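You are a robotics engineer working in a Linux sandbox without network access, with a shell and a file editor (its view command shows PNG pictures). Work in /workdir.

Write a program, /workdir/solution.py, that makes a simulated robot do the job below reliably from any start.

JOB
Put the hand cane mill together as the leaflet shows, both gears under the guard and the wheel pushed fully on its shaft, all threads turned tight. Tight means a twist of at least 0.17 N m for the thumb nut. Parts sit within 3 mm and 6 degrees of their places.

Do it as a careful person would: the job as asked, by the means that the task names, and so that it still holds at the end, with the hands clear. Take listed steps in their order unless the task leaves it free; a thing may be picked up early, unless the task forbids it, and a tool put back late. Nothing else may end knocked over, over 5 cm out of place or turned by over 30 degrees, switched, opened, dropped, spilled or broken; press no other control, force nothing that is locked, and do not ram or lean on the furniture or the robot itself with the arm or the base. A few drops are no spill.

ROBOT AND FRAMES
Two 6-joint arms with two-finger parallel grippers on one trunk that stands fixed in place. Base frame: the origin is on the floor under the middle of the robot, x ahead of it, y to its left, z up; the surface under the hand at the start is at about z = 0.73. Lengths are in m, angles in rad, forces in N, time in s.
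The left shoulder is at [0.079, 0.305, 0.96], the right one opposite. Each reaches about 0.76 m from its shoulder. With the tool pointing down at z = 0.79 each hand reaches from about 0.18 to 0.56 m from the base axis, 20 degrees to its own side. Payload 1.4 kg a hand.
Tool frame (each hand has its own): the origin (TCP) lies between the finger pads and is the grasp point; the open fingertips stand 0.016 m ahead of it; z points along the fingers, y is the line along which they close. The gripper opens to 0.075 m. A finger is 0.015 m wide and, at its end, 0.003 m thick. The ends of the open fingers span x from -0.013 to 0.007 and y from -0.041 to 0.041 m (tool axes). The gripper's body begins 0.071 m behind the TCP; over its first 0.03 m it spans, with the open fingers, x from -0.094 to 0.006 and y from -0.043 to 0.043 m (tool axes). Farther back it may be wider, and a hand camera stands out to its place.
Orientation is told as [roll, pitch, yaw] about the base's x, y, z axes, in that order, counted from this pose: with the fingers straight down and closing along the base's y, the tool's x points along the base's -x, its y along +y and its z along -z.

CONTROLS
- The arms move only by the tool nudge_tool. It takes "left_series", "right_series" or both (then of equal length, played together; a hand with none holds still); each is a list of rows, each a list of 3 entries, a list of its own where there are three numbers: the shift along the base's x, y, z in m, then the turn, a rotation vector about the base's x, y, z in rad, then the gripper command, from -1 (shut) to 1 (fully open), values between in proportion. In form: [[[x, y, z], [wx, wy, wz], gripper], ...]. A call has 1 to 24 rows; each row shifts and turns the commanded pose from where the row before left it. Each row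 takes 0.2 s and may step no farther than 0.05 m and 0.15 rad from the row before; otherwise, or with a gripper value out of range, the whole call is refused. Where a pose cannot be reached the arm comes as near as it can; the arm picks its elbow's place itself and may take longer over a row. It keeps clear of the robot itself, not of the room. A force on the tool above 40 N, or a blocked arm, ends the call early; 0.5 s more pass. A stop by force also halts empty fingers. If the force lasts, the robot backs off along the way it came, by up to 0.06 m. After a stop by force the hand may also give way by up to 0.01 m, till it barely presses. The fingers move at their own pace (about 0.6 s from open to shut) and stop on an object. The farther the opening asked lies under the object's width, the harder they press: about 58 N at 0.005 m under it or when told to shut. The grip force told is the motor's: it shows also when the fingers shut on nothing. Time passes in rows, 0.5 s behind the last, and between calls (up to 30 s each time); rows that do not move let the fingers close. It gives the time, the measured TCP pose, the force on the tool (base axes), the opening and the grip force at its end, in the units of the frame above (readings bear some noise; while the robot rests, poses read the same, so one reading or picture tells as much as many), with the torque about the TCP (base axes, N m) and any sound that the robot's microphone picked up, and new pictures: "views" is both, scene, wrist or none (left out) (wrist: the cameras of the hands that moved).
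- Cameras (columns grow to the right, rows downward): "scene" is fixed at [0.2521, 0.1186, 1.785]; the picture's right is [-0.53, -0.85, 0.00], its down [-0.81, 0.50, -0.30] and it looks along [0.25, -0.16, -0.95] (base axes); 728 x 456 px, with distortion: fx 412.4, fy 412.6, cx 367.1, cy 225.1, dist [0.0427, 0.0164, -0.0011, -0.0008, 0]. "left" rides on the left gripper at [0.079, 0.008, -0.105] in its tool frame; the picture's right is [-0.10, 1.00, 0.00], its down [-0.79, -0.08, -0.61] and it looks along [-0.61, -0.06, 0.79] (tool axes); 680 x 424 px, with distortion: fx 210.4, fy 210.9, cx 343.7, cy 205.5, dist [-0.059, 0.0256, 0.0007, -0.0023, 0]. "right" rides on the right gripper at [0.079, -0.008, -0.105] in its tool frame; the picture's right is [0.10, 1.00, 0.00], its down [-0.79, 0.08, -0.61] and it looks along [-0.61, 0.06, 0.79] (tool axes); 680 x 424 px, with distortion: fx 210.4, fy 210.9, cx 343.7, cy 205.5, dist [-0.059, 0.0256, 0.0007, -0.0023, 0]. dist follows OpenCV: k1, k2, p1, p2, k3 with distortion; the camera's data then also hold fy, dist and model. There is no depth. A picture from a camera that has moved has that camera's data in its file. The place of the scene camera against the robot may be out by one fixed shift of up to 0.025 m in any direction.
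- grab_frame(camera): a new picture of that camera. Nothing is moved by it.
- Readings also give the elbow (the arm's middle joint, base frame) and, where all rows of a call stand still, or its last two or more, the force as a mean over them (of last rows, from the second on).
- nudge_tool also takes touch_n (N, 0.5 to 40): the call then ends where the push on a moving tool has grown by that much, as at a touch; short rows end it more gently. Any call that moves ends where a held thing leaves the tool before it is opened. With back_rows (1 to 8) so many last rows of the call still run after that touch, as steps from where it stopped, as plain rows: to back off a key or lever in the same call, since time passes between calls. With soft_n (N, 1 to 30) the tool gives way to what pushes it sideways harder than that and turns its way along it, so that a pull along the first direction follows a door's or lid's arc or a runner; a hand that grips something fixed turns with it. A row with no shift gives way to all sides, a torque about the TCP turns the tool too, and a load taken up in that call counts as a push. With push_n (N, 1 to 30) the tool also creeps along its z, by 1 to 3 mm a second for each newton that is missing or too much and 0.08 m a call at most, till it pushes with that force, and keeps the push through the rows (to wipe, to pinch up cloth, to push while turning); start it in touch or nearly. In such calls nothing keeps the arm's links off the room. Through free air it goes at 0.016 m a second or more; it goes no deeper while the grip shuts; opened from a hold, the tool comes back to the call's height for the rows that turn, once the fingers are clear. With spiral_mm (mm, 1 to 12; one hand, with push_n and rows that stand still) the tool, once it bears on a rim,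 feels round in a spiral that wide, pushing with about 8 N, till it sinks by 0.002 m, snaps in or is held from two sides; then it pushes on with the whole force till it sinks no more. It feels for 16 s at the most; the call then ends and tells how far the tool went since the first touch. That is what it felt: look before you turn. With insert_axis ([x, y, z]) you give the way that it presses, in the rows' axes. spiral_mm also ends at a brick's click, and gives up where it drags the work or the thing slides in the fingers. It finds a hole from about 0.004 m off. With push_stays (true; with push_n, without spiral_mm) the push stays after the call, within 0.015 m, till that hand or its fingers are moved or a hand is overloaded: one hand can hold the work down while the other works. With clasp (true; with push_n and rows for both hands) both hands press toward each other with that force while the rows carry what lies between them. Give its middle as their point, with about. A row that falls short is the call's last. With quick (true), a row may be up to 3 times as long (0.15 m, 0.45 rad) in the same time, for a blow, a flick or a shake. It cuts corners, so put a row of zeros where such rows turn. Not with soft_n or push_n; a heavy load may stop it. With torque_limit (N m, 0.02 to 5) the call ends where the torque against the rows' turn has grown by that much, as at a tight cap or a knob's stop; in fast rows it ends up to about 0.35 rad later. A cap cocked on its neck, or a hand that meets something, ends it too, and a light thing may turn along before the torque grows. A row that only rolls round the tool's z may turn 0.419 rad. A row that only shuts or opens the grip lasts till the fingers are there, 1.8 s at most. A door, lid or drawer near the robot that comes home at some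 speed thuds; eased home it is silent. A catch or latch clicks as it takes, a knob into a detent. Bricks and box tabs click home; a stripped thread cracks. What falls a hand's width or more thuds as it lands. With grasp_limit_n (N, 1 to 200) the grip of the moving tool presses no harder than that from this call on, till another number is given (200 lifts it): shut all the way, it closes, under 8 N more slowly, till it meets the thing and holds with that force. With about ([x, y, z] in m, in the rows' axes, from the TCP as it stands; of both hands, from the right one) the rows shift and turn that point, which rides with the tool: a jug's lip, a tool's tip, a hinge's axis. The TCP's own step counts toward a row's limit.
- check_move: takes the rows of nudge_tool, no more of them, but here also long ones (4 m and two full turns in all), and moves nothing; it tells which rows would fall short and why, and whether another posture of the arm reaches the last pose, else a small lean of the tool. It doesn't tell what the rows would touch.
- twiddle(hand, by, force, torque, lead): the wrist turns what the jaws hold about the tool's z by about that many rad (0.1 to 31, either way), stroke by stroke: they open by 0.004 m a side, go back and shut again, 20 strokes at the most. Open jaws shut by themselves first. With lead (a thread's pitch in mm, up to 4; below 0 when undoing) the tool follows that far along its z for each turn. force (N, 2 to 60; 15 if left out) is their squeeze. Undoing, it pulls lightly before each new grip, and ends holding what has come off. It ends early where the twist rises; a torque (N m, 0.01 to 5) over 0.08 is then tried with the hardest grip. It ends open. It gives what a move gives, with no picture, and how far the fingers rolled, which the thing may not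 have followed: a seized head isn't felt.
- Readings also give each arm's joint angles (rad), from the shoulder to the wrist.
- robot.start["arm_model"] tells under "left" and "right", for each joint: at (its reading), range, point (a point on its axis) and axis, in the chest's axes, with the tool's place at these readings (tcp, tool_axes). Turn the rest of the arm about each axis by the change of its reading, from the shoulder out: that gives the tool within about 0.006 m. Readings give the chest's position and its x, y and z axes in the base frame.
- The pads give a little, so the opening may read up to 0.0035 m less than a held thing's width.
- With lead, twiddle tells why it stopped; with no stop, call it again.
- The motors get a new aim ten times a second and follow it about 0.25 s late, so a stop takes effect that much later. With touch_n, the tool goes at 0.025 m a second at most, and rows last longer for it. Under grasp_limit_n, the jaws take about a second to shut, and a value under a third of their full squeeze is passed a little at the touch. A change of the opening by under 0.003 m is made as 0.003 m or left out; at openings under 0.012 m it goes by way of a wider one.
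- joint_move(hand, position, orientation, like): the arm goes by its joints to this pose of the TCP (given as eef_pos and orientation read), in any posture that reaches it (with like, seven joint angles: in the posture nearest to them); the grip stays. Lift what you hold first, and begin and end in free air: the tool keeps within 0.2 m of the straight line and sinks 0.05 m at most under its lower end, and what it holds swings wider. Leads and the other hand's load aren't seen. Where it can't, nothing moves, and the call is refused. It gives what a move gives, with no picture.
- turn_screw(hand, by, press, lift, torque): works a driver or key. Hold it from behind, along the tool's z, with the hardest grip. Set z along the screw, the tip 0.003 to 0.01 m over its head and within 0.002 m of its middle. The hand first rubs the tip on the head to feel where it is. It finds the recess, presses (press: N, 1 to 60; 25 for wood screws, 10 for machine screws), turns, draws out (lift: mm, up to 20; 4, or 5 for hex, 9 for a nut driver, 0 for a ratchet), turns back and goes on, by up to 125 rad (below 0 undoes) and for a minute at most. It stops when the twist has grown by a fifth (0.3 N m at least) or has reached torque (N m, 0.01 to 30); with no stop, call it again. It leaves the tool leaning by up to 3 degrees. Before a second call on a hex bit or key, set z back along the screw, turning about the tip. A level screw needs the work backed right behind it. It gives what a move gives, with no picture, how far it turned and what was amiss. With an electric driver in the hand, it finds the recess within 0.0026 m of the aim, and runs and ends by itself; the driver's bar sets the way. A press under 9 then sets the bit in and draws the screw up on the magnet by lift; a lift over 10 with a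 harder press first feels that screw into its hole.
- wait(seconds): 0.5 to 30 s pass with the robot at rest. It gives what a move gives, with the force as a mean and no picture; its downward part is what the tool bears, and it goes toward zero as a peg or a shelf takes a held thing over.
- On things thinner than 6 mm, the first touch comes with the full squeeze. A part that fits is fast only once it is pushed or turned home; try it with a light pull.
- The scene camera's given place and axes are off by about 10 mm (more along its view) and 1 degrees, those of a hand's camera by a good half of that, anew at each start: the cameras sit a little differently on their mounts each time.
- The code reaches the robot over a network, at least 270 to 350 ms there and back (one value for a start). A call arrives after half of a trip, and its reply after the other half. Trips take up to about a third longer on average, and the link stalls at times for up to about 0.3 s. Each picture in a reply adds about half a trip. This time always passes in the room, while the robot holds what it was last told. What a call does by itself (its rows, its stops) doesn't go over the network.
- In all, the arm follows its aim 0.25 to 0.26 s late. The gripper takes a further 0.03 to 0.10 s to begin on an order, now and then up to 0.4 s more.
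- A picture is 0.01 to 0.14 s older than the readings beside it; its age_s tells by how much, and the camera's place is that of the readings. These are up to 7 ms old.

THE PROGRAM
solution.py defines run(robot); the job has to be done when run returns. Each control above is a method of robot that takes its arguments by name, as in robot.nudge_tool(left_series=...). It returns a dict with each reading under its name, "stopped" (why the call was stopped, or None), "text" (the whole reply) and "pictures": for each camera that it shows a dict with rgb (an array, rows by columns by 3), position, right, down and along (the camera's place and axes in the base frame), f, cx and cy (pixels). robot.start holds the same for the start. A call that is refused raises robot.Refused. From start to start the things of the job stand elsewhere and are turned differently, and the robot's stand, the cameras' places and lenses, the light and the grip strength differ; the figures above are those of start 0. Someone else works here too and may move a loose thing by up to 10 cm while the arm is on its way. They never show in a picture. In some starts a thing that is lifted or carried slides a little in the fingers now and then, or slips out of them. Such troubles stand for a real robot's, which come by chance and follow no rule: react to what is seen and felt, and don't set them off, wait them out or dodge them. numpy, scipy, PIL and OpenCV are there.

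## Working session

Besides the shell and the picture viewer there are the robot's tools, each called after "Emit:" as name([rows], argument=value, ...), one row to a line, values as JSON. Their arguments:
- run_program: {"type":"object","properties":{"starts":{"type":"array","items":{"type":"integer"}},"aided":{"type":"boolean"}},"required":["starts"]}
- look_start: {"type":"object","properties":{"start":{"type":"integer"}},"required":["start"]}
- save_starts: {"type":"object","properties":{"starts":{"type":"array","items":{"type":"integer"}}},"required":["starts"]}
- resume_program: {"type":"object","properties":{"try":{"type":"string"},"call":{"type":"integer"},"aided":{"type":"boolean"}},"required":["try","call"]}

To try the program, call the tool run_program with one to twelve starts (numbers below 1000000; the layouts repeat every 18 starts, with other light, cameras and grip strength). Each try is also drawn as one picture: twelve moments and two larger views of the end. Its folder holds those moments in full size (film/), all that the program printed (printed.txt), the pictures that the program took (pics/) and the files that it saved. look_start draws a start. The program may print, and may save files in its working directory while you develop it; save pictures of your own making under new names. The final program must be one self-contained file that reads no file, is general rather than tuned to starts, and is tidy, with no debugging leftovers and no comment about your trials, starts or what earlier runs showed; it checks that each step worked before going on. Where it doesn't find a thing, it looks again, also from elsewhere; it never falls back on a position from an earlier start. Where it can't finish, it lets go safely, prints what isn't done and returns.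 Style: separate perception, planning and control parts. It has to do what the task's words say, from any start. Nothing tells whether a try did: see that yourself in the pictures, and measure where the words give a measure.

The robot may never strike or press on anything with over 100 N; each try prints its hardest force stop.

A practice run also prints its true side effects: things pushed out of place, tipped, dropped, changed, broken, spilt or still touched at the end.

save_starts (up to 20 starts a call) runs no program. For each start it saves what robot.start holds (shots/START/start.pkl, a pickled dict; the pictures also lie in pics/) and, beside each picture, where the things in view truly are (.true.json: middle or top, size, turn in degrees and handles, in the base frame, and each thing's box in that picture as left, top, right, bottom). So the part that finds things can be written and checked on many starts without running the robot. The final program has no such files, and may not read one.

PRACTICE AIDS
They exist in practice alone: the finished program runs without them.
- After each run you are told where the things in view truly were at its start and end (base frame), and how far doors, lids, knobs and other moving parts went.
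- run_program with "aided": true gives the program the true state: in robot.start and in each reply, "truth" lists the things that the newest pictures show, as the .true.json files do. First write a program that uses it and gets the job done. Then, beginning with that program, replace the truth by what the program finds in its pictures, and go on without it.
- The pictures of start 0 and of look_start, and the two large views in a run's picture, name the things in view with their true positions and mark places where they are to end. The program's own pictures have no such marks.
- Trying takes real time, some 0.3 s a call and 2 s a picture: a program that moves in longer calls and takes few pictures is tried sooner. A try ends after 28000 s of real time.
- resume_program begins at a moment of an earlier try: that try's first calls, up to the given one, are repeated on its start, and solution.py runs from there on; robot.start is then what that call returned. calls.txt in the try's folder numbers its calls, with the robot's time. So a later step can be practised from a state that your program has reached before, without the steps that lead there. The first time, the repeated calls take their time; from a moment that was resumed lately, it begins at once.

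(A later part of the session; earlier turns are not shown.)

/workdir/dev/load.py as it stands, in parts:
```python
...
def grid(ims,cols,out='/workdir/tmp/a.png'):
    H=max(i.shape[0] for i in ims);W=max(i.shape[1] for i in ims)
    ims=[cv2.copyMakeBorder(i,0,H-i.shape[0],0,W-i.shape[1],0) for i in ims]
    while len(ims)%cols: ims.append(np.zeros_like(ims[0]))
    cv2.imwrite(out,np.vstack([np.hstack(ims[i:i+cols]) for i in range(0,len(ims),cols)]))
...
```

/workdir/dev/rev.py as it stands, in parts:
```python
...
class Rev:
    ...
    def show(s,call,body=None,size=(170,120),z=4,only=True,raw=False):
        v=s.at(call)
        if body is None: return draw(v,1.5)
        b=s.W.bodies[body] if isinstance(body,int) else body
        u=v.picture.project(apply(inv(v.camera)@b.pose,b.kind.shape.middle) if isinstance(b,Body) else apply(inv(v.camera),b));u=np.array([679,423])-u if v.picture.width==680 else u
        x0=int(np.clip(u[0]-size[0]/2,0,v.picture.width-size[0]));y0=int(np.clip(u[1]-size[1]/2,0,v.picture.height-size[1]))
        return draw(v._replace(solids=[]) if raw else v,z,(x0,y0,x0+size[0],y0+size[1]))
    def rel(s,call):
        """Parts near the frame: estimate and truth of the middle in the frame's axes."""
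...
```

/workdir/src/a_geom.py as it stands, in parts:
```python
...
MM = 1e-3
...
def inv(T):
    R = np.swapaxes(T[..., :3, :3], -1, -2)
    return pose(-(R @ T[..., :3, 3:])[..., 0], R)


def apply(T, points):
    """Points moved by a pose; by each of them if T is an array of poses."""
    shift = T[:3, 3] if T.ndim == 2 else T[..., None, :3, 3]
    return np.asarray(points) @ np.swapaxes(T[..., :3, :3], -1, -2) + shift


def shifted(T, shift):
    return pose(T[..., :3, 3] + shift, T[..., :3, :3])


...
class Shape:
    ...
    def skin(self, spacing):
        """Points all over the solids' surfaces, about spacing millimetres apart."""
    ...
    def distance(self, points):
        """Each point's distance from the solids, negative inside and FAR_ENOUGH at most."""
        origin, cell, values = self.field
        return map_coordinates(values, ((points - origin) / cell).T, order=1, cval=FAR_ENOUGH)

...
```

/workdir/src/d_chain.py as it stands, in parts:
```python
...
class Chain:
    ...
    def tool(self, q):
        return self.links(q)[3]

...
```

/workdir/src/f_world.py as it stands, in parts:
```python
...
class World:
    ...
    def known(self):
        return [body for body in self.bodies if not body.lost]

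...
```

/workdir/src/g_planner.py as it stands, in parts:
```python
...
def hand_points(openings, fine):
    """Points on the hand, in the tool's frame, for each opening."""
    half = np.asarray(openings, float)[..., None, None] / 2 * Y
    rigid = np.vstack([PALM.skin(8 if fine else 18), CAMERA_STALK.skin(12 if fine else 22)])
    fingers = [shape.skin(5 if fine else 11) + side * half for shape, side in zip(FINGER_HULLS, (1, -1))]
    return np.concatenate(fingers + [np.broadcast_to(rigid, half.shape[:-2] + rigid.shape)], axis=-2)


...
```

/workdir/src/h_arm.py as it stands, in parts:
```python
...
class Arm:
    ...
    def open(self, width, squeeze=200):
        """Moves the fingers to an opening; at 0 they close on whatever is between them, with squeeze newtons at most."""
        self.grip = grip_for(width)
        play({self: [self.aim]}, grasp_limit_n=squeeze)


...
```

```bash
cd /workdir; awk '$1>=384 && $1<=458' runs/029_start23/log.txt | grep -v MOVED | sed 's/look \(left\|right\).*\*/look \1 */; s/ tz.*//; s/  */ /g' | cut -c1-130; grep -n -A40 "^def find_path" src/g_planner.py; sed -n 209,226p src/b_models.py
```

```text
384 look left *sho7:47/242
384 get_free
384 deliver left short roller 
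384 insert left short roller 
385 > l 20 p [342.1 100.1 908.2] lag [-1.5 -0.6 -2.8] [0.1 0.5 0.2] F [-1.1 0.2 -2.9] w 43.7
386 look left *sho7:43/244
387 > l 5 p [340.9 100.1 906.2] lag [-0.2 -0.7 -0.7] [-0.1 0.3 0.2] F [ 1. 0.1 -3.6] w 43.7
387 _enter left short roller 
388 > l 16 p [340.3 99.7 826.8] lag [ 0.2 -0.3 -1.8] [-0.2 0.2 0.1] F [ 0.5 1.1 -3.2] w 43.7
389 > l 5 p [340.3 100.1 825.7] lag [ 0.1 -0.7 -0.7] [-0.2 0.2 0.1] F [-0.3 0.3 -3. ] w 43.7
390 > l 5 p [340.8 99.1 825.1] lag [-0.3 0.3 -0.1] [ 0.3 -0. 0. ] F [ 0.4 -1.2 -3.4] w 43.7
391 > l 5 p [340.7 98.9 824.8] lag [-0.2 0.5 0.2] [ 0.2 -0.1 0.2] F [-0.4 1. -4.7] w 43.7
392 look left *sho7:44/176
393 > l 5 p [340.1 98.4 826.2] lag [ 0.6 0.8 -1.1] [ 0.1 -0.2 0.1] F [ 0.8 0.7 -4.1] w 43.7
394 > l 5 p [339.8 98.7 824.6] lag [0.9 0.5 0.5] [ 0.1 -0. 0.1] F [ 0.5 0.2 -3.4] w 43.7
395 > l 5 p [339.8 99.3 825.5] lag [ 0.9 -0.1 -0.4] [ 0.2 -0.1 -0. ] F [-2. 0.2 -3.9] w 43.7
396 > l 5 p [341.9 98.1 825.5] lag [-1.2 1.1 -0.4] [ 0.1 -0. -0.1] F [ 0.6 0.6 -3.2] w 43.7
397 look left *sho7:42/176
398 > l 5 p [340.5 99.8 824.4] lag [ 0.3 -0.6 0.7] [-0.2 -0.2 -0.1] F [ 1.1 -0.1 -3.8] w 43.7
399 > l 5 p [341.3 98.9 825.6] lag [-0.5 0.3 -0.5] [ 0. 0. -0.] F [ 0.2 0.2 -3.1] w 43.7
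400 > l 5 p [340.9 99. 825.1] lag [-0.1 0.2 -0. ] [-0.1 0.1 -0. ] F [-0.9 0.3 -3.2] w 43.7
401 look left *sho7:45/175
402 > l 2 p [340.6 98.9 820.4] lag [0.3 0.1 0.2] [ 0. 0.3 -0.1] F [ 0.2 1.1 -3.8] w 43.7
403 > l 2 p [341.2 99.1 816.5] lag [-0.3 -0.1 -0.4] [ 0.1 0.3 -0.1] F [ 0.2 0.1 -2.8] w 43.7
404 > l 2 p [340.6 98.4 812.1] lag [ 0.3 0.6 -0.8] [ 0. 0.3 -0.1] F [-0.8 0.4 -3. ] w 43.7
405 > l 2 p [339.9 97.5 809.9] lag [ 1. 1.4 -3.4] [0.8 0.1 0.1] F [-1. 2.2 2.5] w 43.7
406 > l 2 p [339.8 97.4 809.9] lag [ 1.1 1.5 -2.8] [0.8 0.1 0.1] F [-0.8 2.3 3.4] w 43.7
407 > l 2 p [339.8 96.5 810.1] lag [-0.1 1.1 -0.2] [0.6 0.1 0.1] F [ 0.6 1.6 -1.6] w 43.7
408 > l 3 p [339.5 97. 813.1] lag [ 0.2 -0.6 2. ] [ 0.1 -0. -0.1] F [ 1.1 0.2 -4.8] w 43.7
409 > l 3 p [339.1 97.5 818.8] lag [ 0.6 -1. 1.4] [ 0. 0. -0.1] F [ 0. -0.6 -6.1] w 43.7
410 > l 3 p [339.2 97.6 823.1] lag [ 0.5 -1.1 2.2] [ 0.1 -0. -0.1] F [-0.3 0.9 -5.4] w 43.7
411 > l 2 p [340.3 99.3 826. ] lag [ 0.6 -0.3 1.1] [0.2 0.1 0.1] F [-0.5 -0.1 -4.1] w 43.7
412 > l 5 p [341. 98.9 826. ] lag [-0.1 0.1 -1. ] [0.3 0.1 0.1] F [ 1.6 -0.4 -3.1] w 43.7
413 > l 5 p [340.7 98.9 825.5] lag [ 0.2 0.1 -0.5] [0.3 0.1 0.1] F [-0.7 1. -3.5] w 43.7
414 look left *sho7:46/174U
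414 _glance short_roller7 [-39. 6.8 -10.2] 
414 inspect [316.9 118.1 808.2] 0.09 
415 > r 22 p [303.6 48.4 915. ] lag [ 1.4 2. -1.2] [ 0.5 0.3 -0.3] F [ 0.6 0.7 -0.3] w 75.0
416 look right fra0:59/323 lef1:65/114 sho7:58/127U rig2:54/123 jui8:65/91 dou12:42/46 dou4:63/72 hal13:70/71 hal5:63/44
416 triangulate [-0.4 -0.1 -0.1 0.5 -0.5 -0.2]
417 > r 22 p [ 273.7 -429.8 969.6] lag [-0.7 0.6 0.1] [-0.1 0.4 0.3] F [ 1.2 -0.4 0.1] w 75.0
418 > l 5 p [341.7 98.1 825.3] lag [-0.4 0.4 -0.3] [-0.1 0. -0.2] F [-0.4 0.3 -3.7] w 43.7
419 > l 5 p [341.3 98.4 824.3] lag [0.2 0.1 0.7] [-0.2 -0.1 -0.2] F [-0.7 1. -3.6] w 43.7
420 > l 5 p [341.3 99.5 824.7] lag [ 0.2 -1. 0.3] [-0.3 -0.2 -0.4] F [-1.5 0.6 -2.8] w 43.7
421 > l 5 p [342.6 99.1 824.7] lag [-1.1 -0.6 0.3] [-0.2 -0.2 -0. ] F [ 1.4 -0.4 -3.5] w 43.7
422 look left *sho7:44/174
423 > l 2 p [342.5 97.6 820.6] lag [-0.9 0.8 -0.2] [-0.1 -0.1 0.2] F [-0.4 -0.4 -3.2] w 43.7
424 > l 2 p [342.3 98.4 816.2] lag [-0.7 -0. -0.3] [-0.1 -0.2 0.1] F [-0.5 -0.3 -3.1] w 43.7
425 > l 2 p [342. 97.6 812.2] lag [-0.5 0.9 -1.1] [0.3 0. 0. ] F [ 1.8 1.4 -1.3] w 43.7
426 > l 2 p [341. 95.9 811. ] lag [ 0.4 2.6 -4.6] [ 0.8 -0.1 0.1] F [-0.3 4.5 4.1] w 43.7
427 > l 2 p [341.1 96. 811. ] lag [ 0.3 2.9 -4.6] [ 1. -0.3 0.2] F [-1.4 2.2 4.6] w 43.7
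428 > l 2 p [341.1 96. 811.2] lag [ 0.3 2.9 -3.6] [ 1. -0.3 0.1] F [-2. 1.3 3.1] w 43.7
429 > l 2 p [340.7 95.4 811.9] lag [ 0.1 0.7 -0.7] [ 0.4 0.1 -0. ] F [-0.2 2.3 -3.5] w 43.7
430 > l 3 p [339.7 95.1 815.1] lag [0.6 0.5 1.3] [0.2 0.3 0. ] F [ 2.7 -0.6 -5.2] w 43.7
431 > l 2 p [338.9 95.1 818.7] lag [1.6 0.5 2.3] [0.2 0.3 0.1] F [ 0.7 -0.3 -5.1] w 43.7
432 > l 2 p [339.1 94.8 823.3] lag [1.3 0.8 2.2] [0.2 0.3 0.1] F [ 0.5 0.2 -5. ] w 43.7
433 > l 2 p [340.3 97.6 825.3] lag [1.1 0.8 1.6] [ 0.6 -0.1 -0. ] F [-0.2 0.4 -5.7] w 43.7
434 > l 5 p [340.8 97.4 825.5] lag [ 0.6 1. -0.6] [0.7 0.1 0.1] F [-0.2 -0.1 -3.4] w 43.7
435 > l 5 p [341. 98.1 824.9] lag [ 0.4 0.3 -0. ] [ 0.3 -0.1 0. ] F [ 0.5 -0.2 -3. ] w 43.7
436 > l 5 p [341.1 98.5 825. ] lag [ 0.3 -0.1 -0.1] [-0.1 0. 0.1] F [-0.3 0.2 -4. ] w 43.7
437 > l 5 p [341.2 98.3 825.1] lag [ 0.2 0.1 -0.2] [-0.1 0. 0.1] F [ 0.7 0.9 -3.9] w 43.7
438 look left *sho7:47/176U
438 _glance short_roller7 [-39. 6.8 -10.2] 
438 inspect [316.9 117.7 807.6] 0.09 
439 > r 21 p [299.2 15.1 879.5] lag [-0.2 1. 0.3] [ 0.2 -0.4 0.5] F [ 0. -0.6 1.4] w 75.0
440 look right fra0:65/337 lef1:70/145 sho7:58/99U jui8:71/150 gea9:64/115 fee10:64/114 hal11:51/58 hal3:67/42
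440 triangulate [ 0. -0. -0. 1.1 -0. 0.1]
441 > r 21 p [ 274.7 -427.5 971.1] lag [-1.8 -1.7 -1.4] [-0.1 -0.1 -0.1] F [ 0.1 0.4 -0.6] w 75.0
442 > l 5 p [342.4 99.2 824.7] lag [-1. -0.6 0.2] [-1. -0.1 -0.1] F [-0.4 -0.7 -3.5] w 43.7
443 > l 5 p [341.2 99.9 823.6] lag [ 0.1 -1.2 1.3] [-0.2 0.2 0.1] F [-0.6 -0.1 -3.7] w 43.7
444 > l 5 p [342. 99.2 824.7] lag [-0.7 -0.5 0.2] [0.1 0.2 0.1] F [-0.2 -0.5 -3.8] w 43.7
445 > l 5 p [342. 98.9 825.2] lag [-0.6 -0.3 -0.3] [-0. -0.1 0.1] F [-2.1 1.5 -4. ] w 43.7
446 look left *sho7:44/173
447 > l 5 p [341.8 98.5 825.2] lag [-0.3 0.2 -0.2] [0.3 0. 0.1] F [-0.5 0.2 -3.7] w 43.7
448 look left *sho7:44/173
449 > l 2 p [340.9 97.1 821.3] lag [ 0.6 1.7 -0.9] [ 0.3 -0.1 0.2] F [-0.2 -0.2 -3.2] w 43.7
450 > l 2 p [340.8 97.9 817.7] lag [ 0.7 0.8 -1.7] [ 0.3 -0.2 0.1] F [-0.2 0.4 -2.8] w 43.7
451 > l 2 p [341.1 97.7 812.2] lag [ 0.4 1. -1. ] [ 0.2 -0.3 0.1] F [-0.7 0.7 -3.1] w 43.7
452 > l 2 p [340.9 96.6 811. ] lag [ 0.6 2.2 -4.6] [ 1. -0.3 0.1] F [-1.4 2.3 1.7] w 43.7
453 > l 2 p [340.5 96.1 811.3] lag [ 1. 2.7 -3.7] [ 1.2 -0.4 0.3] F [-3.3 1.1 1.3] w 43.7
454 > l 2 p [340.1 96. 811.8] lag [ 0.2 0.2 -0.5] [ 0.2 -0. -0. ] F [-1.9 1.5 -2.1] w 43.7
455 > l 3 p [339.3 95.2 813.6] lag [0.7 0.8 2.8] [-0. -0.2 0.1] F [ 0.9 0.5 -5.5] w 43.7
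456 > l 2 p [338.8 95.6 818.6] lag [1.2 0.5 2.3] [ 0.1 -0.1 0.1] F [ 0.3 -0.1 -4.8] w 43.7
457 > l 2 p [339.1 95.3 823.7] lag [0.9 0.7 1.8] [-0. -0. 0.1] F [-0.1 0.8 -5.5] w 43.7
458 > l 2 p [340.7 97.2 826.1] lag [0.8 1.6 0.9] [ 0.4 -0.3 -0.1] F [ 1.4 -0.5 -5.2] w 43.7
458 TROUBLE _enter the short roller does not go into its seat
123:def find_path(chain, space, start, goal, opening, load, margin=16 * MM):
124-    """Postures from start to goal that keep the arm and its load (points in the tool's frame) clear, or None."""
125-    points = np.vstack([hand_points(opening, False), load])
126-
127-    def gaps(q):
128-        return np.minimum(space.gap(apply(chain.tool(q), points)), space.arm_gap(chain, q))
129-
130-    ends = np.array([start, goal])
131-    allowance = gaps(ends) - 2.5 * MM
132-    marks = apply(chain.tool(ends), [(0, 0, 0), (0, 0, -0.12)])
133-
134-    def free(a, b):
135-        q = posture_line(a, b)
136-        away = norm(apply(chain.tool(q), [(0, 0, 0), (0, 0, -0.12)])[:, None] - marks).min(2)
137-        need = np.minimum((allowance + 0.25 * np.maximum(away - 6 * MM, 0)).min(1), margin)
138-        return all((gaps(q[k::3]) >= need[k::3]).all() for k in (1, 2, 0))
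139-
140-    if free(start, goal):
141-        return [start, goal]
142-    raise_arm = np.array([0, -1.0, 0.35, 0.65, 0, 0])
143-    trees = [[[start]], [[goal]]]
144-    for attempt in range(400):
145-        side = attempt % 2
146-        level = min(attempt / 40, 1.0)
147-        branch = trees[side][0 if attempt < 30 else RANDOM.integers(len(trees[side]))]
148-        via = (branch[-1] + (ends[1 - side] - branch[-1]) * RANDOM.choice([0, 0.15, 0.3, 0.5])
149-               + raise_arm * RANDOM.uniform(0.06, 0.25 + 0.5 * level)
150-               + RANDOM.standard_normal(6) * RANDOM.uniform(0, 0.4) * level ** 2)
151-        via = np.clip(via, chain.low + 5 * DEG, chain.high - 5 * DEG)
152-        if chain.reach(via) < chain.LEAST_REACH or not free(branch[-1], via):
153-            continue
154-        trees[side].append(branch + [via])
155-        for other in sorted(trees[1 - side], key=lambda b: len(b) + norm(b[-1] - via))[:4]:
156-            if free(via, other[-1]):
157-                path = branch + [via] + other[::-1]
158-                return path[::-1] if side else path
159-    return None
160-
161-
162-def way_out(chain, space, T, openings, back=Z):
163-    """The opening, and the straight shift between T and the free air, with which the empty hand is clearest."""
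SLIDES = [(0, 0, 0), (0, 0, 6), (0, 0, 12), (0, 0, 18)]
LEAFLET = [Seat(PAN, mm_pose(0, 0, 15.9), [(0, 105, 24), (0, 92, 12), (0, 45, 11)], 0, [(0, 22, 8), (0, 34, 8)]),
           Seat(HALF, mm_pose(53.1, 0, 53.9), [(0, 0, 112)], 95.1, SLIDES, lean=52),
           Seat(HALF, mm_pose(-53.1, 0, 53.9), [(0, 0, 112)], 95.1, SLIDES, lean=52),
           Seat(SHORT, mm_pose(0, 0, 65.5), [(0, 0, 105)], 22, [(0, 0, z) for z in (0, 4, 8, 12, 15)]),
           Seat(DOUBLE, mm_pose(53.1, 0, 88.8), [(0, 0, 88)], 71.2, SLIDES[:2], lean=52),
           Seat(DOUBLE, mm_pose(-53.1, 0, 88.8), [(0, 0, 88)], 71.2, SLIDES[:2], lean=52),
           Seat(LONG, mm_pose(0, 0, 111.5), [(0, 0, 60)], 22),
           Seat(HALF, mm_pose(53.1, 0, 123.7, UP_SIDE_DOWN), [(0, 0, 42)], 25.3, [(0, 0, 12), (0, 0, 15)]),
           Seat(HALF, mm_pose(-53.1, 0, 123.7, UP_SIDE_DOWN), [(0, 0, 42)], 25.3, [(0, 0, 12), (0, 0, 15)]),
           Seat(PLATE, mm_pose(0, 0, 137.2), [(0, 0, 38)], 21.8),
           Seat(NUT, mm_pose(53.1, 24, 145), [(0, 0, 30)], 14, lean=2, proud=6),
           Seat(NUT, mm_pose(-53.1, -24, 145), [(0, 0, 30)], 14, lean=2, proud=6),
           Seat(CHUTE, mm_pose(0, -71.1, 15.9), [(0, -22, 32), (0, 0, 24)], 18.1, [(0, 0, 0), (0, 0, 7)]),
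           Seat(GUARD, mm_pose(-77.8, 0, 15.9), [(-34, 0, 22), (0, 0, 19)], 13.5),
           Seat(WHEEL, mm_pose(68, 0, 111.5, turns(Y, 90 * DEG)), [(42, 0, 0)], 27)]
```

```bash
cd /workdir; grep -H "pick short_roller" runs/02[39]_*/log.txt | sed 's/runs.//; s/log.txt//'; cat dev/rev.py; grep -n -A48 "^class Space" src/g_planner.py; grep -n -A32 "^def seat_goals" src/g_planner.py
```

```text
023_start11/:333    pick short_roller7 left w45 g[-8.9 -1.5  5.5] z[ 31  25 -92] seat 
023_start13/:354    pick short_roller7 left w45 g[-7.6 -1.5  5.8] z[ 10  26 -96] seat 
023_start13/:385    pick short_roller7 left w45 g[-2.4  0.   5.5] z[ 41   0 -91] seat 
023_start13/:400    pick short_roller7 left w45 g[-2.4 -1.4  5.3] z[ 41  24 -88] seat 
023_start13/:416    pick short_roller7 left w45 g[-8.2  0.   5.9] z[ 21   0 -98] seat 
023_start17/:332    pick short_roller7 left w45 g[-2.4 -1.4  5.3] z[ 41  24 -88] seat 
023_start19/:320    pick short_roller7 left w45 g[-2.4  0.   5.5] z[ 41   0 -91] seat 
023_start21/:346    pick short_roller7 left w45 g[-2.4 -1.4  5.3] z[ 41  24 -88] seat 
023_start32/:344    pick short_roller7 left w45 g[-8.2 -1.5  5.7] z[ 21  25 -94] seat 
023_start6/:309    pick short_roller7 left w45 g[-2.4 -1.4  5.3] z[ 41  24 -88] seat 
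029_start22/:256    pick short_roller7 left w45 g[-8.2 -2.9  5.1] z[ 21  49 -85] seat 
029_start23/:367    pick short_roller7 left w45 g[-8.2  0.   5.9] z[ 21   0 -98] seat 
029_start23/:487    pick short_roller7 left w45 g[-2.4  0.   5.5] z[ 41   0 -91] seat 
029_start23/:501    pick short_roller7 left w45 g[-2.4  0.   5.5] z[ 41   0 -91] seat 
029_start23/:512    pick short_roller7 right w45 g[-6.4 -0.   6. ] z[-10   0 -99] seat 
029_start25/:289    pick short_roller7 left w45 g[-8.2  0.   5.9] z[ 21   0 -98] seat 
029_start25/:409    pick short_roller7 left w45 g[-2.4  0.   5.5] z[ 41   0 -91] seat 
029_start25/:422    pick short_roller7 left w45 g[-2.4 -1.4  5.3] z[ 41  24 -88] seat 
029_start25/:437    pick short_roller7 left w45 g[-8.2  0.   5.9] z[ 21   0 -98] seat 
029_start26/:285    pick short_roller7 left w45 g[-2.4 -1.4  5.3] z[ 41  24 -88] seat 
029_start27/:252    pick short_roller7 left w45 g[-8.2  0.   5.9] z[ 21   0 -98] seat 
029_start28/:285    pick short_roller7 left w45 g[-8.2 -1.5  5.7] z[ 21  25 -94] seat 
029_start30/:353    pick short_roller7 left w45 g[-8.2 -1.5  5.7] z[ 21  25 -94] seat 
029_start34/:280    pick short_roller7 left w45 g[-0.6 -1.5  5.8] z[ 10  26 -96] seat 
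029_start37/:268    pick short_roller7 left w45 g[-2.4  0.   5.5] z[ 41   0 -91] seat 
"""Review helpers: rebuild the worker's state at a logged look."""
exec(open('/workdir/dev/load.py').read())
_w=open('/workdir/dev/wrap.py').read()
exec(_w[_w.index('def state(w)'):_w.index('def checkpoint')])
from PIL import Image
class Fake:
    def __init__(s,start): s.start=start
class Rev:
    def __init__(s,run):
        s.dir=sorted(glob.glob(f'/workdir/runs/{run}*'))[0];s.L=pickle.load(open(s.dir+'/log.pkl','rb'));s.w=Job(Fake(s.L['start']));s.W=s.w.world
        s.looks=[r for r in s.L['rows'] if r['kind']=='look'];s.moves=[r for r in s.L['rows'] if r['kind']!='look']
        s.files={}
        if run[:3]<'020':
            for r in s.looks: r['state']['old']=1
        for f in glob.glob(s.dir+'/pics/*.json'):
            if 'true' not in f: s.files[tuple(np.round(json.load(open(f))['position'],4))+(round(json.load(open(f)).get('age_s',0),3),)]=f[:-4]+'png'
    def at(s,call,name=None):
        r=s.row=[r for r in s.looks if r['call']<=call and name in (None,r['name'])][-1];restore(s.w,r['state']);m=r['meta']
        f=s.files[tuple(np.round(m['position'],4))+(round(m.get('age_s',0),3),)];s.file=f
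        s.pic=Picture(dict(m,rgb=np.array(Image.open(f).convert('RGB'))));s.name=r['name']
        return s.W.view(r['name'],s.pic)
    def show(s,call,body=None,size=(170,120),z=4,only=True,raw=False):
        v=s.at(call)
        if body is None: return draw(v,1.5)
        b=s.W.bodies[body] if isinstance(body,int) else body
        u=v.picture.project(apply(inv(v.camera)@b.pose,b.kind.shape.middle) if isinstance(b,Body) else apply(inv(v.camera),b));u=np.array([679,423])-u if v.picture.width==680 else u
        x0=int(np.clip(u[0]-size[0]/2,0,v.picture.width-size[0]));y0=int(np.clip(u[1]-size[1]/2,0,v.picture.height-size[1]))
        return draw(v._replace(solids=[]) if raw else v,z,(x0,y0,x0+size[0],y0+size[1]))
    def rel(s,call):
        """Parts near the frame: estimate and truth of the middle in the frame's axes."""
        s.at(call);T=s.row['truth'];F=s.W.frame;f=[t for t in T if t['name']=='cane mill frame'][0];TF=flat_pose(*f['centre'][:2],TABLE,f['yaw']*DEG)
        for i,b in enumerate(s.W.bodies[3:],3):
            e=apply(inv(F.pose)@b.pose,b.kind.shape.middle)
            c=[t for t in T if KINDS.get(t['name']) is b.kind]
            if c and norm(e[:2])<.15:
                t=min(c,key=lambda t:norm(t['centre']-apply(b.pose,b.kind.shape.middle)));L=inv(F.pose)@b.pose
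                print(s.row['call'],b.kind.name,i,'est',e*1e3,'z',L[:3,2],'yaw %.1f'%(heading(L)/DEG),'| true',apply(inv(TF),t['centre'])*1e3,'yaw',t['yaw']-f['yaw'],'tilt',t['tilt'])
19:class Space:
20-    """The solids that the robot keeps clear of, over the table and short of what stands behind the trays."""
21-
22-    def __init__(self, solids, back=np.inf, floor=TABLE):
23-        self.solids, self.back, self.floor = list(solids), back, floor
24-        corners = [apply(T, shape.vertices) for shape, T in self.solids]
25-        self.boxes = [np.float32([v.min(0) - FAR_ENOUGH, v.max(0) + FAR_ENOUGH]) for v in corners]
26-
27-    def plus(self, solids):
28-        return Space(self.solids + list(solids), self.back, self.floor)
29-
30-    def gap(self, points):
31-        """The least clearance of each set of points; points has the shape (sets, points, 3)."""
32-        gap = np.full(len(points), FAR_ENOUGH)
33-        if not len(points):
34-            return gap
35-        axes = np.ascontiguousarray(np.moveaxis(points, -1, 0), np.float32)
36-        low, high = axes.min(2).T, axes.max(2).T
37-        gap = np.minimum(gap, np.minimum(low[:, 2] - self.floor, self.back - high[:, 0]))
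38-        for (shape, T), (a, b) in zip(self.solids, self.boxes):
39-            sets = np.flatnonzero((low < b).all(1) & (high > a).all(1) & (gap > -2 * MM))
40-            x, y, z = axes[:, sets]
41-            i, j = np.nonzero((x > a[0]) & (x < b[0]) & (y > a[1]) & (y < b[1]) & (z > a[2]) & (z < b[2]))
42-            if len(i):
43-                np.minimum.at(gap, sets[i], shape.distance(apply(inv(T), points[sets[i], j])))
44-        return gap
45-
46-    def hand_gap(self, tools, openings, fine=True):
47-        openings = np.broadcast_to(openings, len(tools))
48-        return np.concatenate([np.zeros(0)] + [
49-            self.gap(apply(tools[i:i + 200], hand_points(openings[i:i + 200], fine))) for i in range(0, len(tools), 200)])
50-
51-    def arm_gap(self, chain, q):
52-        links = chain.links(q)
53-        return self.gap(np.concatenate([apply(links[k], ARM_LINKS[k].skin(28)) for k in (1, 2)], axis=1))
54-
55-    def whole_gap(self, chain, q, opening):
56-        return min(self.hand_gap(chain.tool(q[None]), opening, False)[0], self.arm_gap(chain, q[None])[0])
57-
58-
59-def free_space(world, tool=None, skip=()):
60-    """The space among the things that no hand holds; for a given tool, also around the other arm and its load."""
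61-    solids = [(body.kind.shape, body.pose) for body in world.known()
62-              if body not in skip and not (body.held and tool in (None, body.parent))]
63-    solids += [solid for other in world.tools.values() if tool not in (None, other) for solid in other.solids()]
64-    return Space(solids + [(TRUNK, SAME), (MAST, SAME)], world.back_edge() + 0.035)
65-
66-
67-def beside_parked(space, arms):
319:def seat_goals(seat, frame, rests):
320-    lead = np.array(seat.lead) * MM
321-    return [Goal(frame @ polyline(shifted(rest, release), lead - release), 0.5 * k, rest, release,
322-                 frame @ shifted(rest, (seat.depth + 4) * MM * unit(lead[-1])), seat.lean * DEG)
323-            for rest in rests for k, release in enumerate(np.array(seat.release) * MM)]
324-
325-
326-def table_goals(kind, spots):
327-    """Ways to set a thing down; those on which it would stand tall and tippy cost more."""
328-    goals = []
329-    for bed in kind.beds:
330-        corners = apply(bed, kind.shape.vertices)
331-        feet = corners[corners[:, 2] < 0.3 * MM, :2]
332-        tippy = ramp(corners[:, 2].max() / (np.ptp(feet, axis=0).min() + MM), 2, 6)
333-        goals += [Goal(line(shifted(T, spot), 0.035 * Z), 0.7 * tippy)
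334-                  for spot in spots for T in resting_turns(kind, [bed], 30 * DEG)]
335-    return goals
336-
337-
338-def hanging_goals(kind, local, opening, spots):
339-    """Ways to put a held thing down on whichever corner comes lowest. The lower its middle ends, the better."""
340-    tools = pose(R=ATTITUDES[::7])
341-    poses, hand = tools @ local, apply(tools, hand_points(ajar(opening), True))
342-    origins = apply(poses, [kind.shape.middle])[:, 0]
343-    heights = origins[:, 2] - np.minimum(apply(poses, kind.shape.vertices)[..., 2].min(1), hand[..., 2].min(1) - 3 * MM)
344-    return [Goal(line(shifted(T, spot - origin + height * Z), 0.035 * Z), 40 * height)
345-            for spot in spots for T, origin, height in zip(poses, origins, heights)]
346-
347-
348-class Stops:
349-    """Goals of one thing, with the cost of each grasp there for each arm. Collisions are checked on demand."""
350-
351-    def __init__(self, arms, space, kind, goals, added=0.0):
```

```bash
cd /workdir; cat > tmp/q.py <<'E'
exec(open('/workdir/dev/rev.py').read())
np.set_printoptions(precision=1,suppress=True,linewidth=200)
R=Rev('029_start23')
R.rel(422);W=R.W;arm=R.w.arms[0];b=W.bodies[7];F=W.frame.pose
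print('opening',arm.tool.opening,'tool in frame',(inv(F)@arm.tool.pose)[:3]*[100,100,100,1e3])
print('roller in frame',(inv(F)@b.pose)[:3]*[100,100,100,1e3])
for dz in (0,10,12,14,16,18,22,25):
    T=shifted(arm.tool.pose,-dz*MM*Z);P=apply(T,hand_points(arm.tool.opening,True));out=[]
    for o in W.known():
        if o is b: continue
        d=o.kind.shape.distance(apply(inv(o.pose),P));k=d.argmin()
        if d[k]<.006: out.append(f'{o.kind.name} {d[k]*1e3:.1f} tool{apply(inv(T),P[k])*1e3} frame{apply(inv(F),P[k])*1e3}')
    Q=apply(shifted(b.pose,-dz*MM*Z),b.kind.shape.skin(2))
    for o in W.known():
        if o is b: continue
        d=o.kind.shape.distance(apply(inv(o.pose),Q));k=d.argmin()
        if d[k]<.002: out.append(f'| R-{o.kind.name} {d[k]*1e3:.1f} frame{apply(inv(F),Q[k])*1e3}')
    print(dz,*out)
grid([R.show(416,7,size=(220,160),z=3),R.show(440,7,size=(220,160),z=3),R.show(422,7,size=(330,240),z=2),R.show(440,7,size=(220,160),z=3,raw=True)],2)
E
python tmp/q.py; grep -n -B1 -A22 "^HULL_SECTIONS" src/b_models.py; grep -n -A16 "^def hand_points" src/b_models.py; grep -n -A3 "^SHORT\|^def roller" src/b_models.py
```

```text
422 half bearing 3 est [-53.1   0.3  54.2] z [-0.  0.  1.] yaw -179.7 | true [-53.9  -0.5  54. ] yaw 0.0 tilt 0
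422 short roller 7 est [-4.7  0.3 89.7] z [0.  0.5 0.9] yaw -0.1 | true [-6.3  1.1 90. ] yaw -91.0 tilt 91
422 juice pan 8 est [-0.9  0.9 26.7] z [ 0. -0.  1.] yaw 179.9 | true [-1.4  0.1 26. ] yaw 180.0 tilt 0
422 half bearing 11 est [53.1  0.  54.5] z [0. 0. 1.] yaw 0.1 | true [53.2 -0.2 54. ] yaw 0.0 tilt 0
opening 0.0437 tool in frame [[-98.1  -0.9  19.3  -7.4]
 [-10.7  85.9 -50.1   2.9]
 [-16.1 -51.2 -84.4  94.6]]
roller in frame [[100.   -0.2   0.6   0.1]
 [ -0.1  86.6  50.    0.3]
 [ -0.6 -50.   86.6  89.7]]
0 frame 4.6 tool[-72.  -10.9 -59. ] frame[ 52.   30.7 161.5] | R-half bearing 2.0 frame[40.   1.8 66.8]
10 frame -1.2 tool[-72.  -19.1 -59. ] frame[ 52.1  23.7 155.7] | R-half bearing 1.8 frame[-40.  -14.6  62.9] | R-half bearing 1.8 frame[40.1 17.4 64.5]
12 frame -1.2 tool[-72.  -19.1 -59. ] frame[ 52.1  23.7 153.7] | R-half bearing 1.8 frame[-40.  -14.6  60.9] | R-half bearing 1.7 frame[40.1 17.4 62.5]
14 frame -1.2 tool[-72.  -19.1 -59. ] frame[ 52.1  23.7 151.7] | R-half bearing 1.8 frame[-40.  -14.6  58.9] | R-half bearing 1.7 frame[40.1 17.2 64.5]
16 frame -1.2 tool[-72.  -19.1 -59. ] frame[ 52.1  23.7 149.7] | R-half bearing 1.0 frame[-43.8  -0.1  67.1] | R-half bearing 0.2 frame[59.2  0.3 66.4]
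18 frame -1.2 tool[-72.  -19.1 -59. ] frame[ 52.1  23.7 147.7] | R-half bearing -1.0 frame[-47.7  -0.1  65.1] | R-half bearing -1.8 frame[57.9  0.3 64.4]
22 frame -1.2 tool[-72.  -19.1 -59. ] frame[ 52.1  23.7 143.7] | R-half bearing -4.9 frame[-52.8  -0.   61.1] | R-half bearing -5.8 frame[54.1  0.3 60.4]
25 frame -1.5 tool[-74.8 -25.8 -71. ] frame[ 52.7  24.3 154.7] | R-half bearing -7.4 frame[-52.8  -0.   58.1] | R-half bearing -7.4 frame[54.1 -1.5 57.7]
183-FINGER_BLADES = [finger_shape(side, FINGER_SECTIONS[:4]) for side in (1, -1)]
184:HULL_SECTIONS = [(15, 7, -3, 0, 3), (8.6, 9.2, -10.4, 0, 3.3), (-16.1, 8.6, -39.1, 0, 6.0), (-39.1, 8.9, -65.8, 0, 16.0),
185-                 (-52.4, 8.6, -93, 0, 21.3), (-58.1, 9.1, -98, 0, 22.5), (-64.8, 9.1, -98, 0, 22.5)]
186-FINGER_HULLS = [finger_shape(side, HULL_SECTIONS) for side in (1, -1)]
187-PALM = Shape(painted(BLACK, [box(-95, 6, -43, 43, -90, -71), box(-90, 9, -30, 30, -71, -59),
188-                             box(-92, -72, -20, 20, -112, -90), lathe([(29, -90), (29, -195)], at=(-44, 0, 0), sides=16)]))
189-CAMERA_STALK = Shape(painted(BLACK, [box(-16, 80, -12, 12, -138, -120), box(66, 106, -26, 26, -138, -96)]))
190-ARM_LINKS = [Shape(painted(WHITE, [lathe([(50, -45), (50, 310)], sides=8)])),
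191-             Shape(painted(WHITE, [lathe([(62, -45), (62, 60), (42, 250)], sides=8)])),
192-             Shape(painted(BLACK, [lathe([(37, -42), (37, 42)], axis=1, sides=8), box(-90, -20, -33, 33, 0, 108)]))]
193-TRUNK = Shape(painted(BLACK, [box(0, 178, -560, 560, 790, 912)]
194-                      + [lathe([(85, 912), (85, 990)], at=(60, y, 0), sides=8) for y in (-305, 305)]))
195-MAST = Shape(painted(BLACK, [box(-60, 70, -60, 60, 912, 1400)]))
196-
197-
198-def hand_solids(tool, opening, fingers=FINGERS):
199-    return [(shape, tool @ pose(Y * side * opening / 2)) for shape, side in zip(fingers, (1, -1))] + [(PALM, tool)]
200-
201-
202-# The leaflet: each part's seat in the frame. A part comes in by way of lead, meets the seat's mouth depth before it is
203-# home, and is let go at one of the offsets in release (the first is best), as the fingers do not fit everywhere.
204-# The hand may lean by lean degrees at most. A nut stands proud of its seat until it is screwed down.
205-Seat = namedtuple('Seat', 'kind pose lead depth release lean proud', defaults=[[(0, 0, 0)], 180, 0])
206-UP_SIDE_DOWN = HALF_TURNS['x']
35:def roller_shape(long):
36-    steel = [lathe([(22.7, -40), (22.7, 40)], axis=0, sides=32), lathe([(6.95, -68.5), (6.95, -40)], axis=0),
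37-             lathe([(6.95, 40), (6.95, 68)], axis=0)]
38-    if long:
--
128:def roller_kind(name, long):
129-    places = round_grips([(0, 0, 0), (-7, 0, 0)], X, 45) + round_grips([(7, 0, 0), (-14, 0, 0)], X, 45, 0.5)
130-    return Kind(name, roller_shape(long), 0.5, places, spin=X, odd_beds=[(0.02, 0, -1)])
131-
--
137:SHORT = roller_kind('short roller', False)
138-LONG = roller_kind('long roller', True)
139-PAN = Kind('juice pan', Shape(painted(STEEL, basin(42.2, 49.5, 8, 1.3, 2.5, 19.4, 3.3))), 0.1, twins='z', beds=[-Z, Z],
140-           grips=grips([-41.3, 41.3], [-32, -16, 0, 16, 32], [12, 15], X, 2) + grips([0], [-48.6, 48.6], [12, 15], Y, 2))
```

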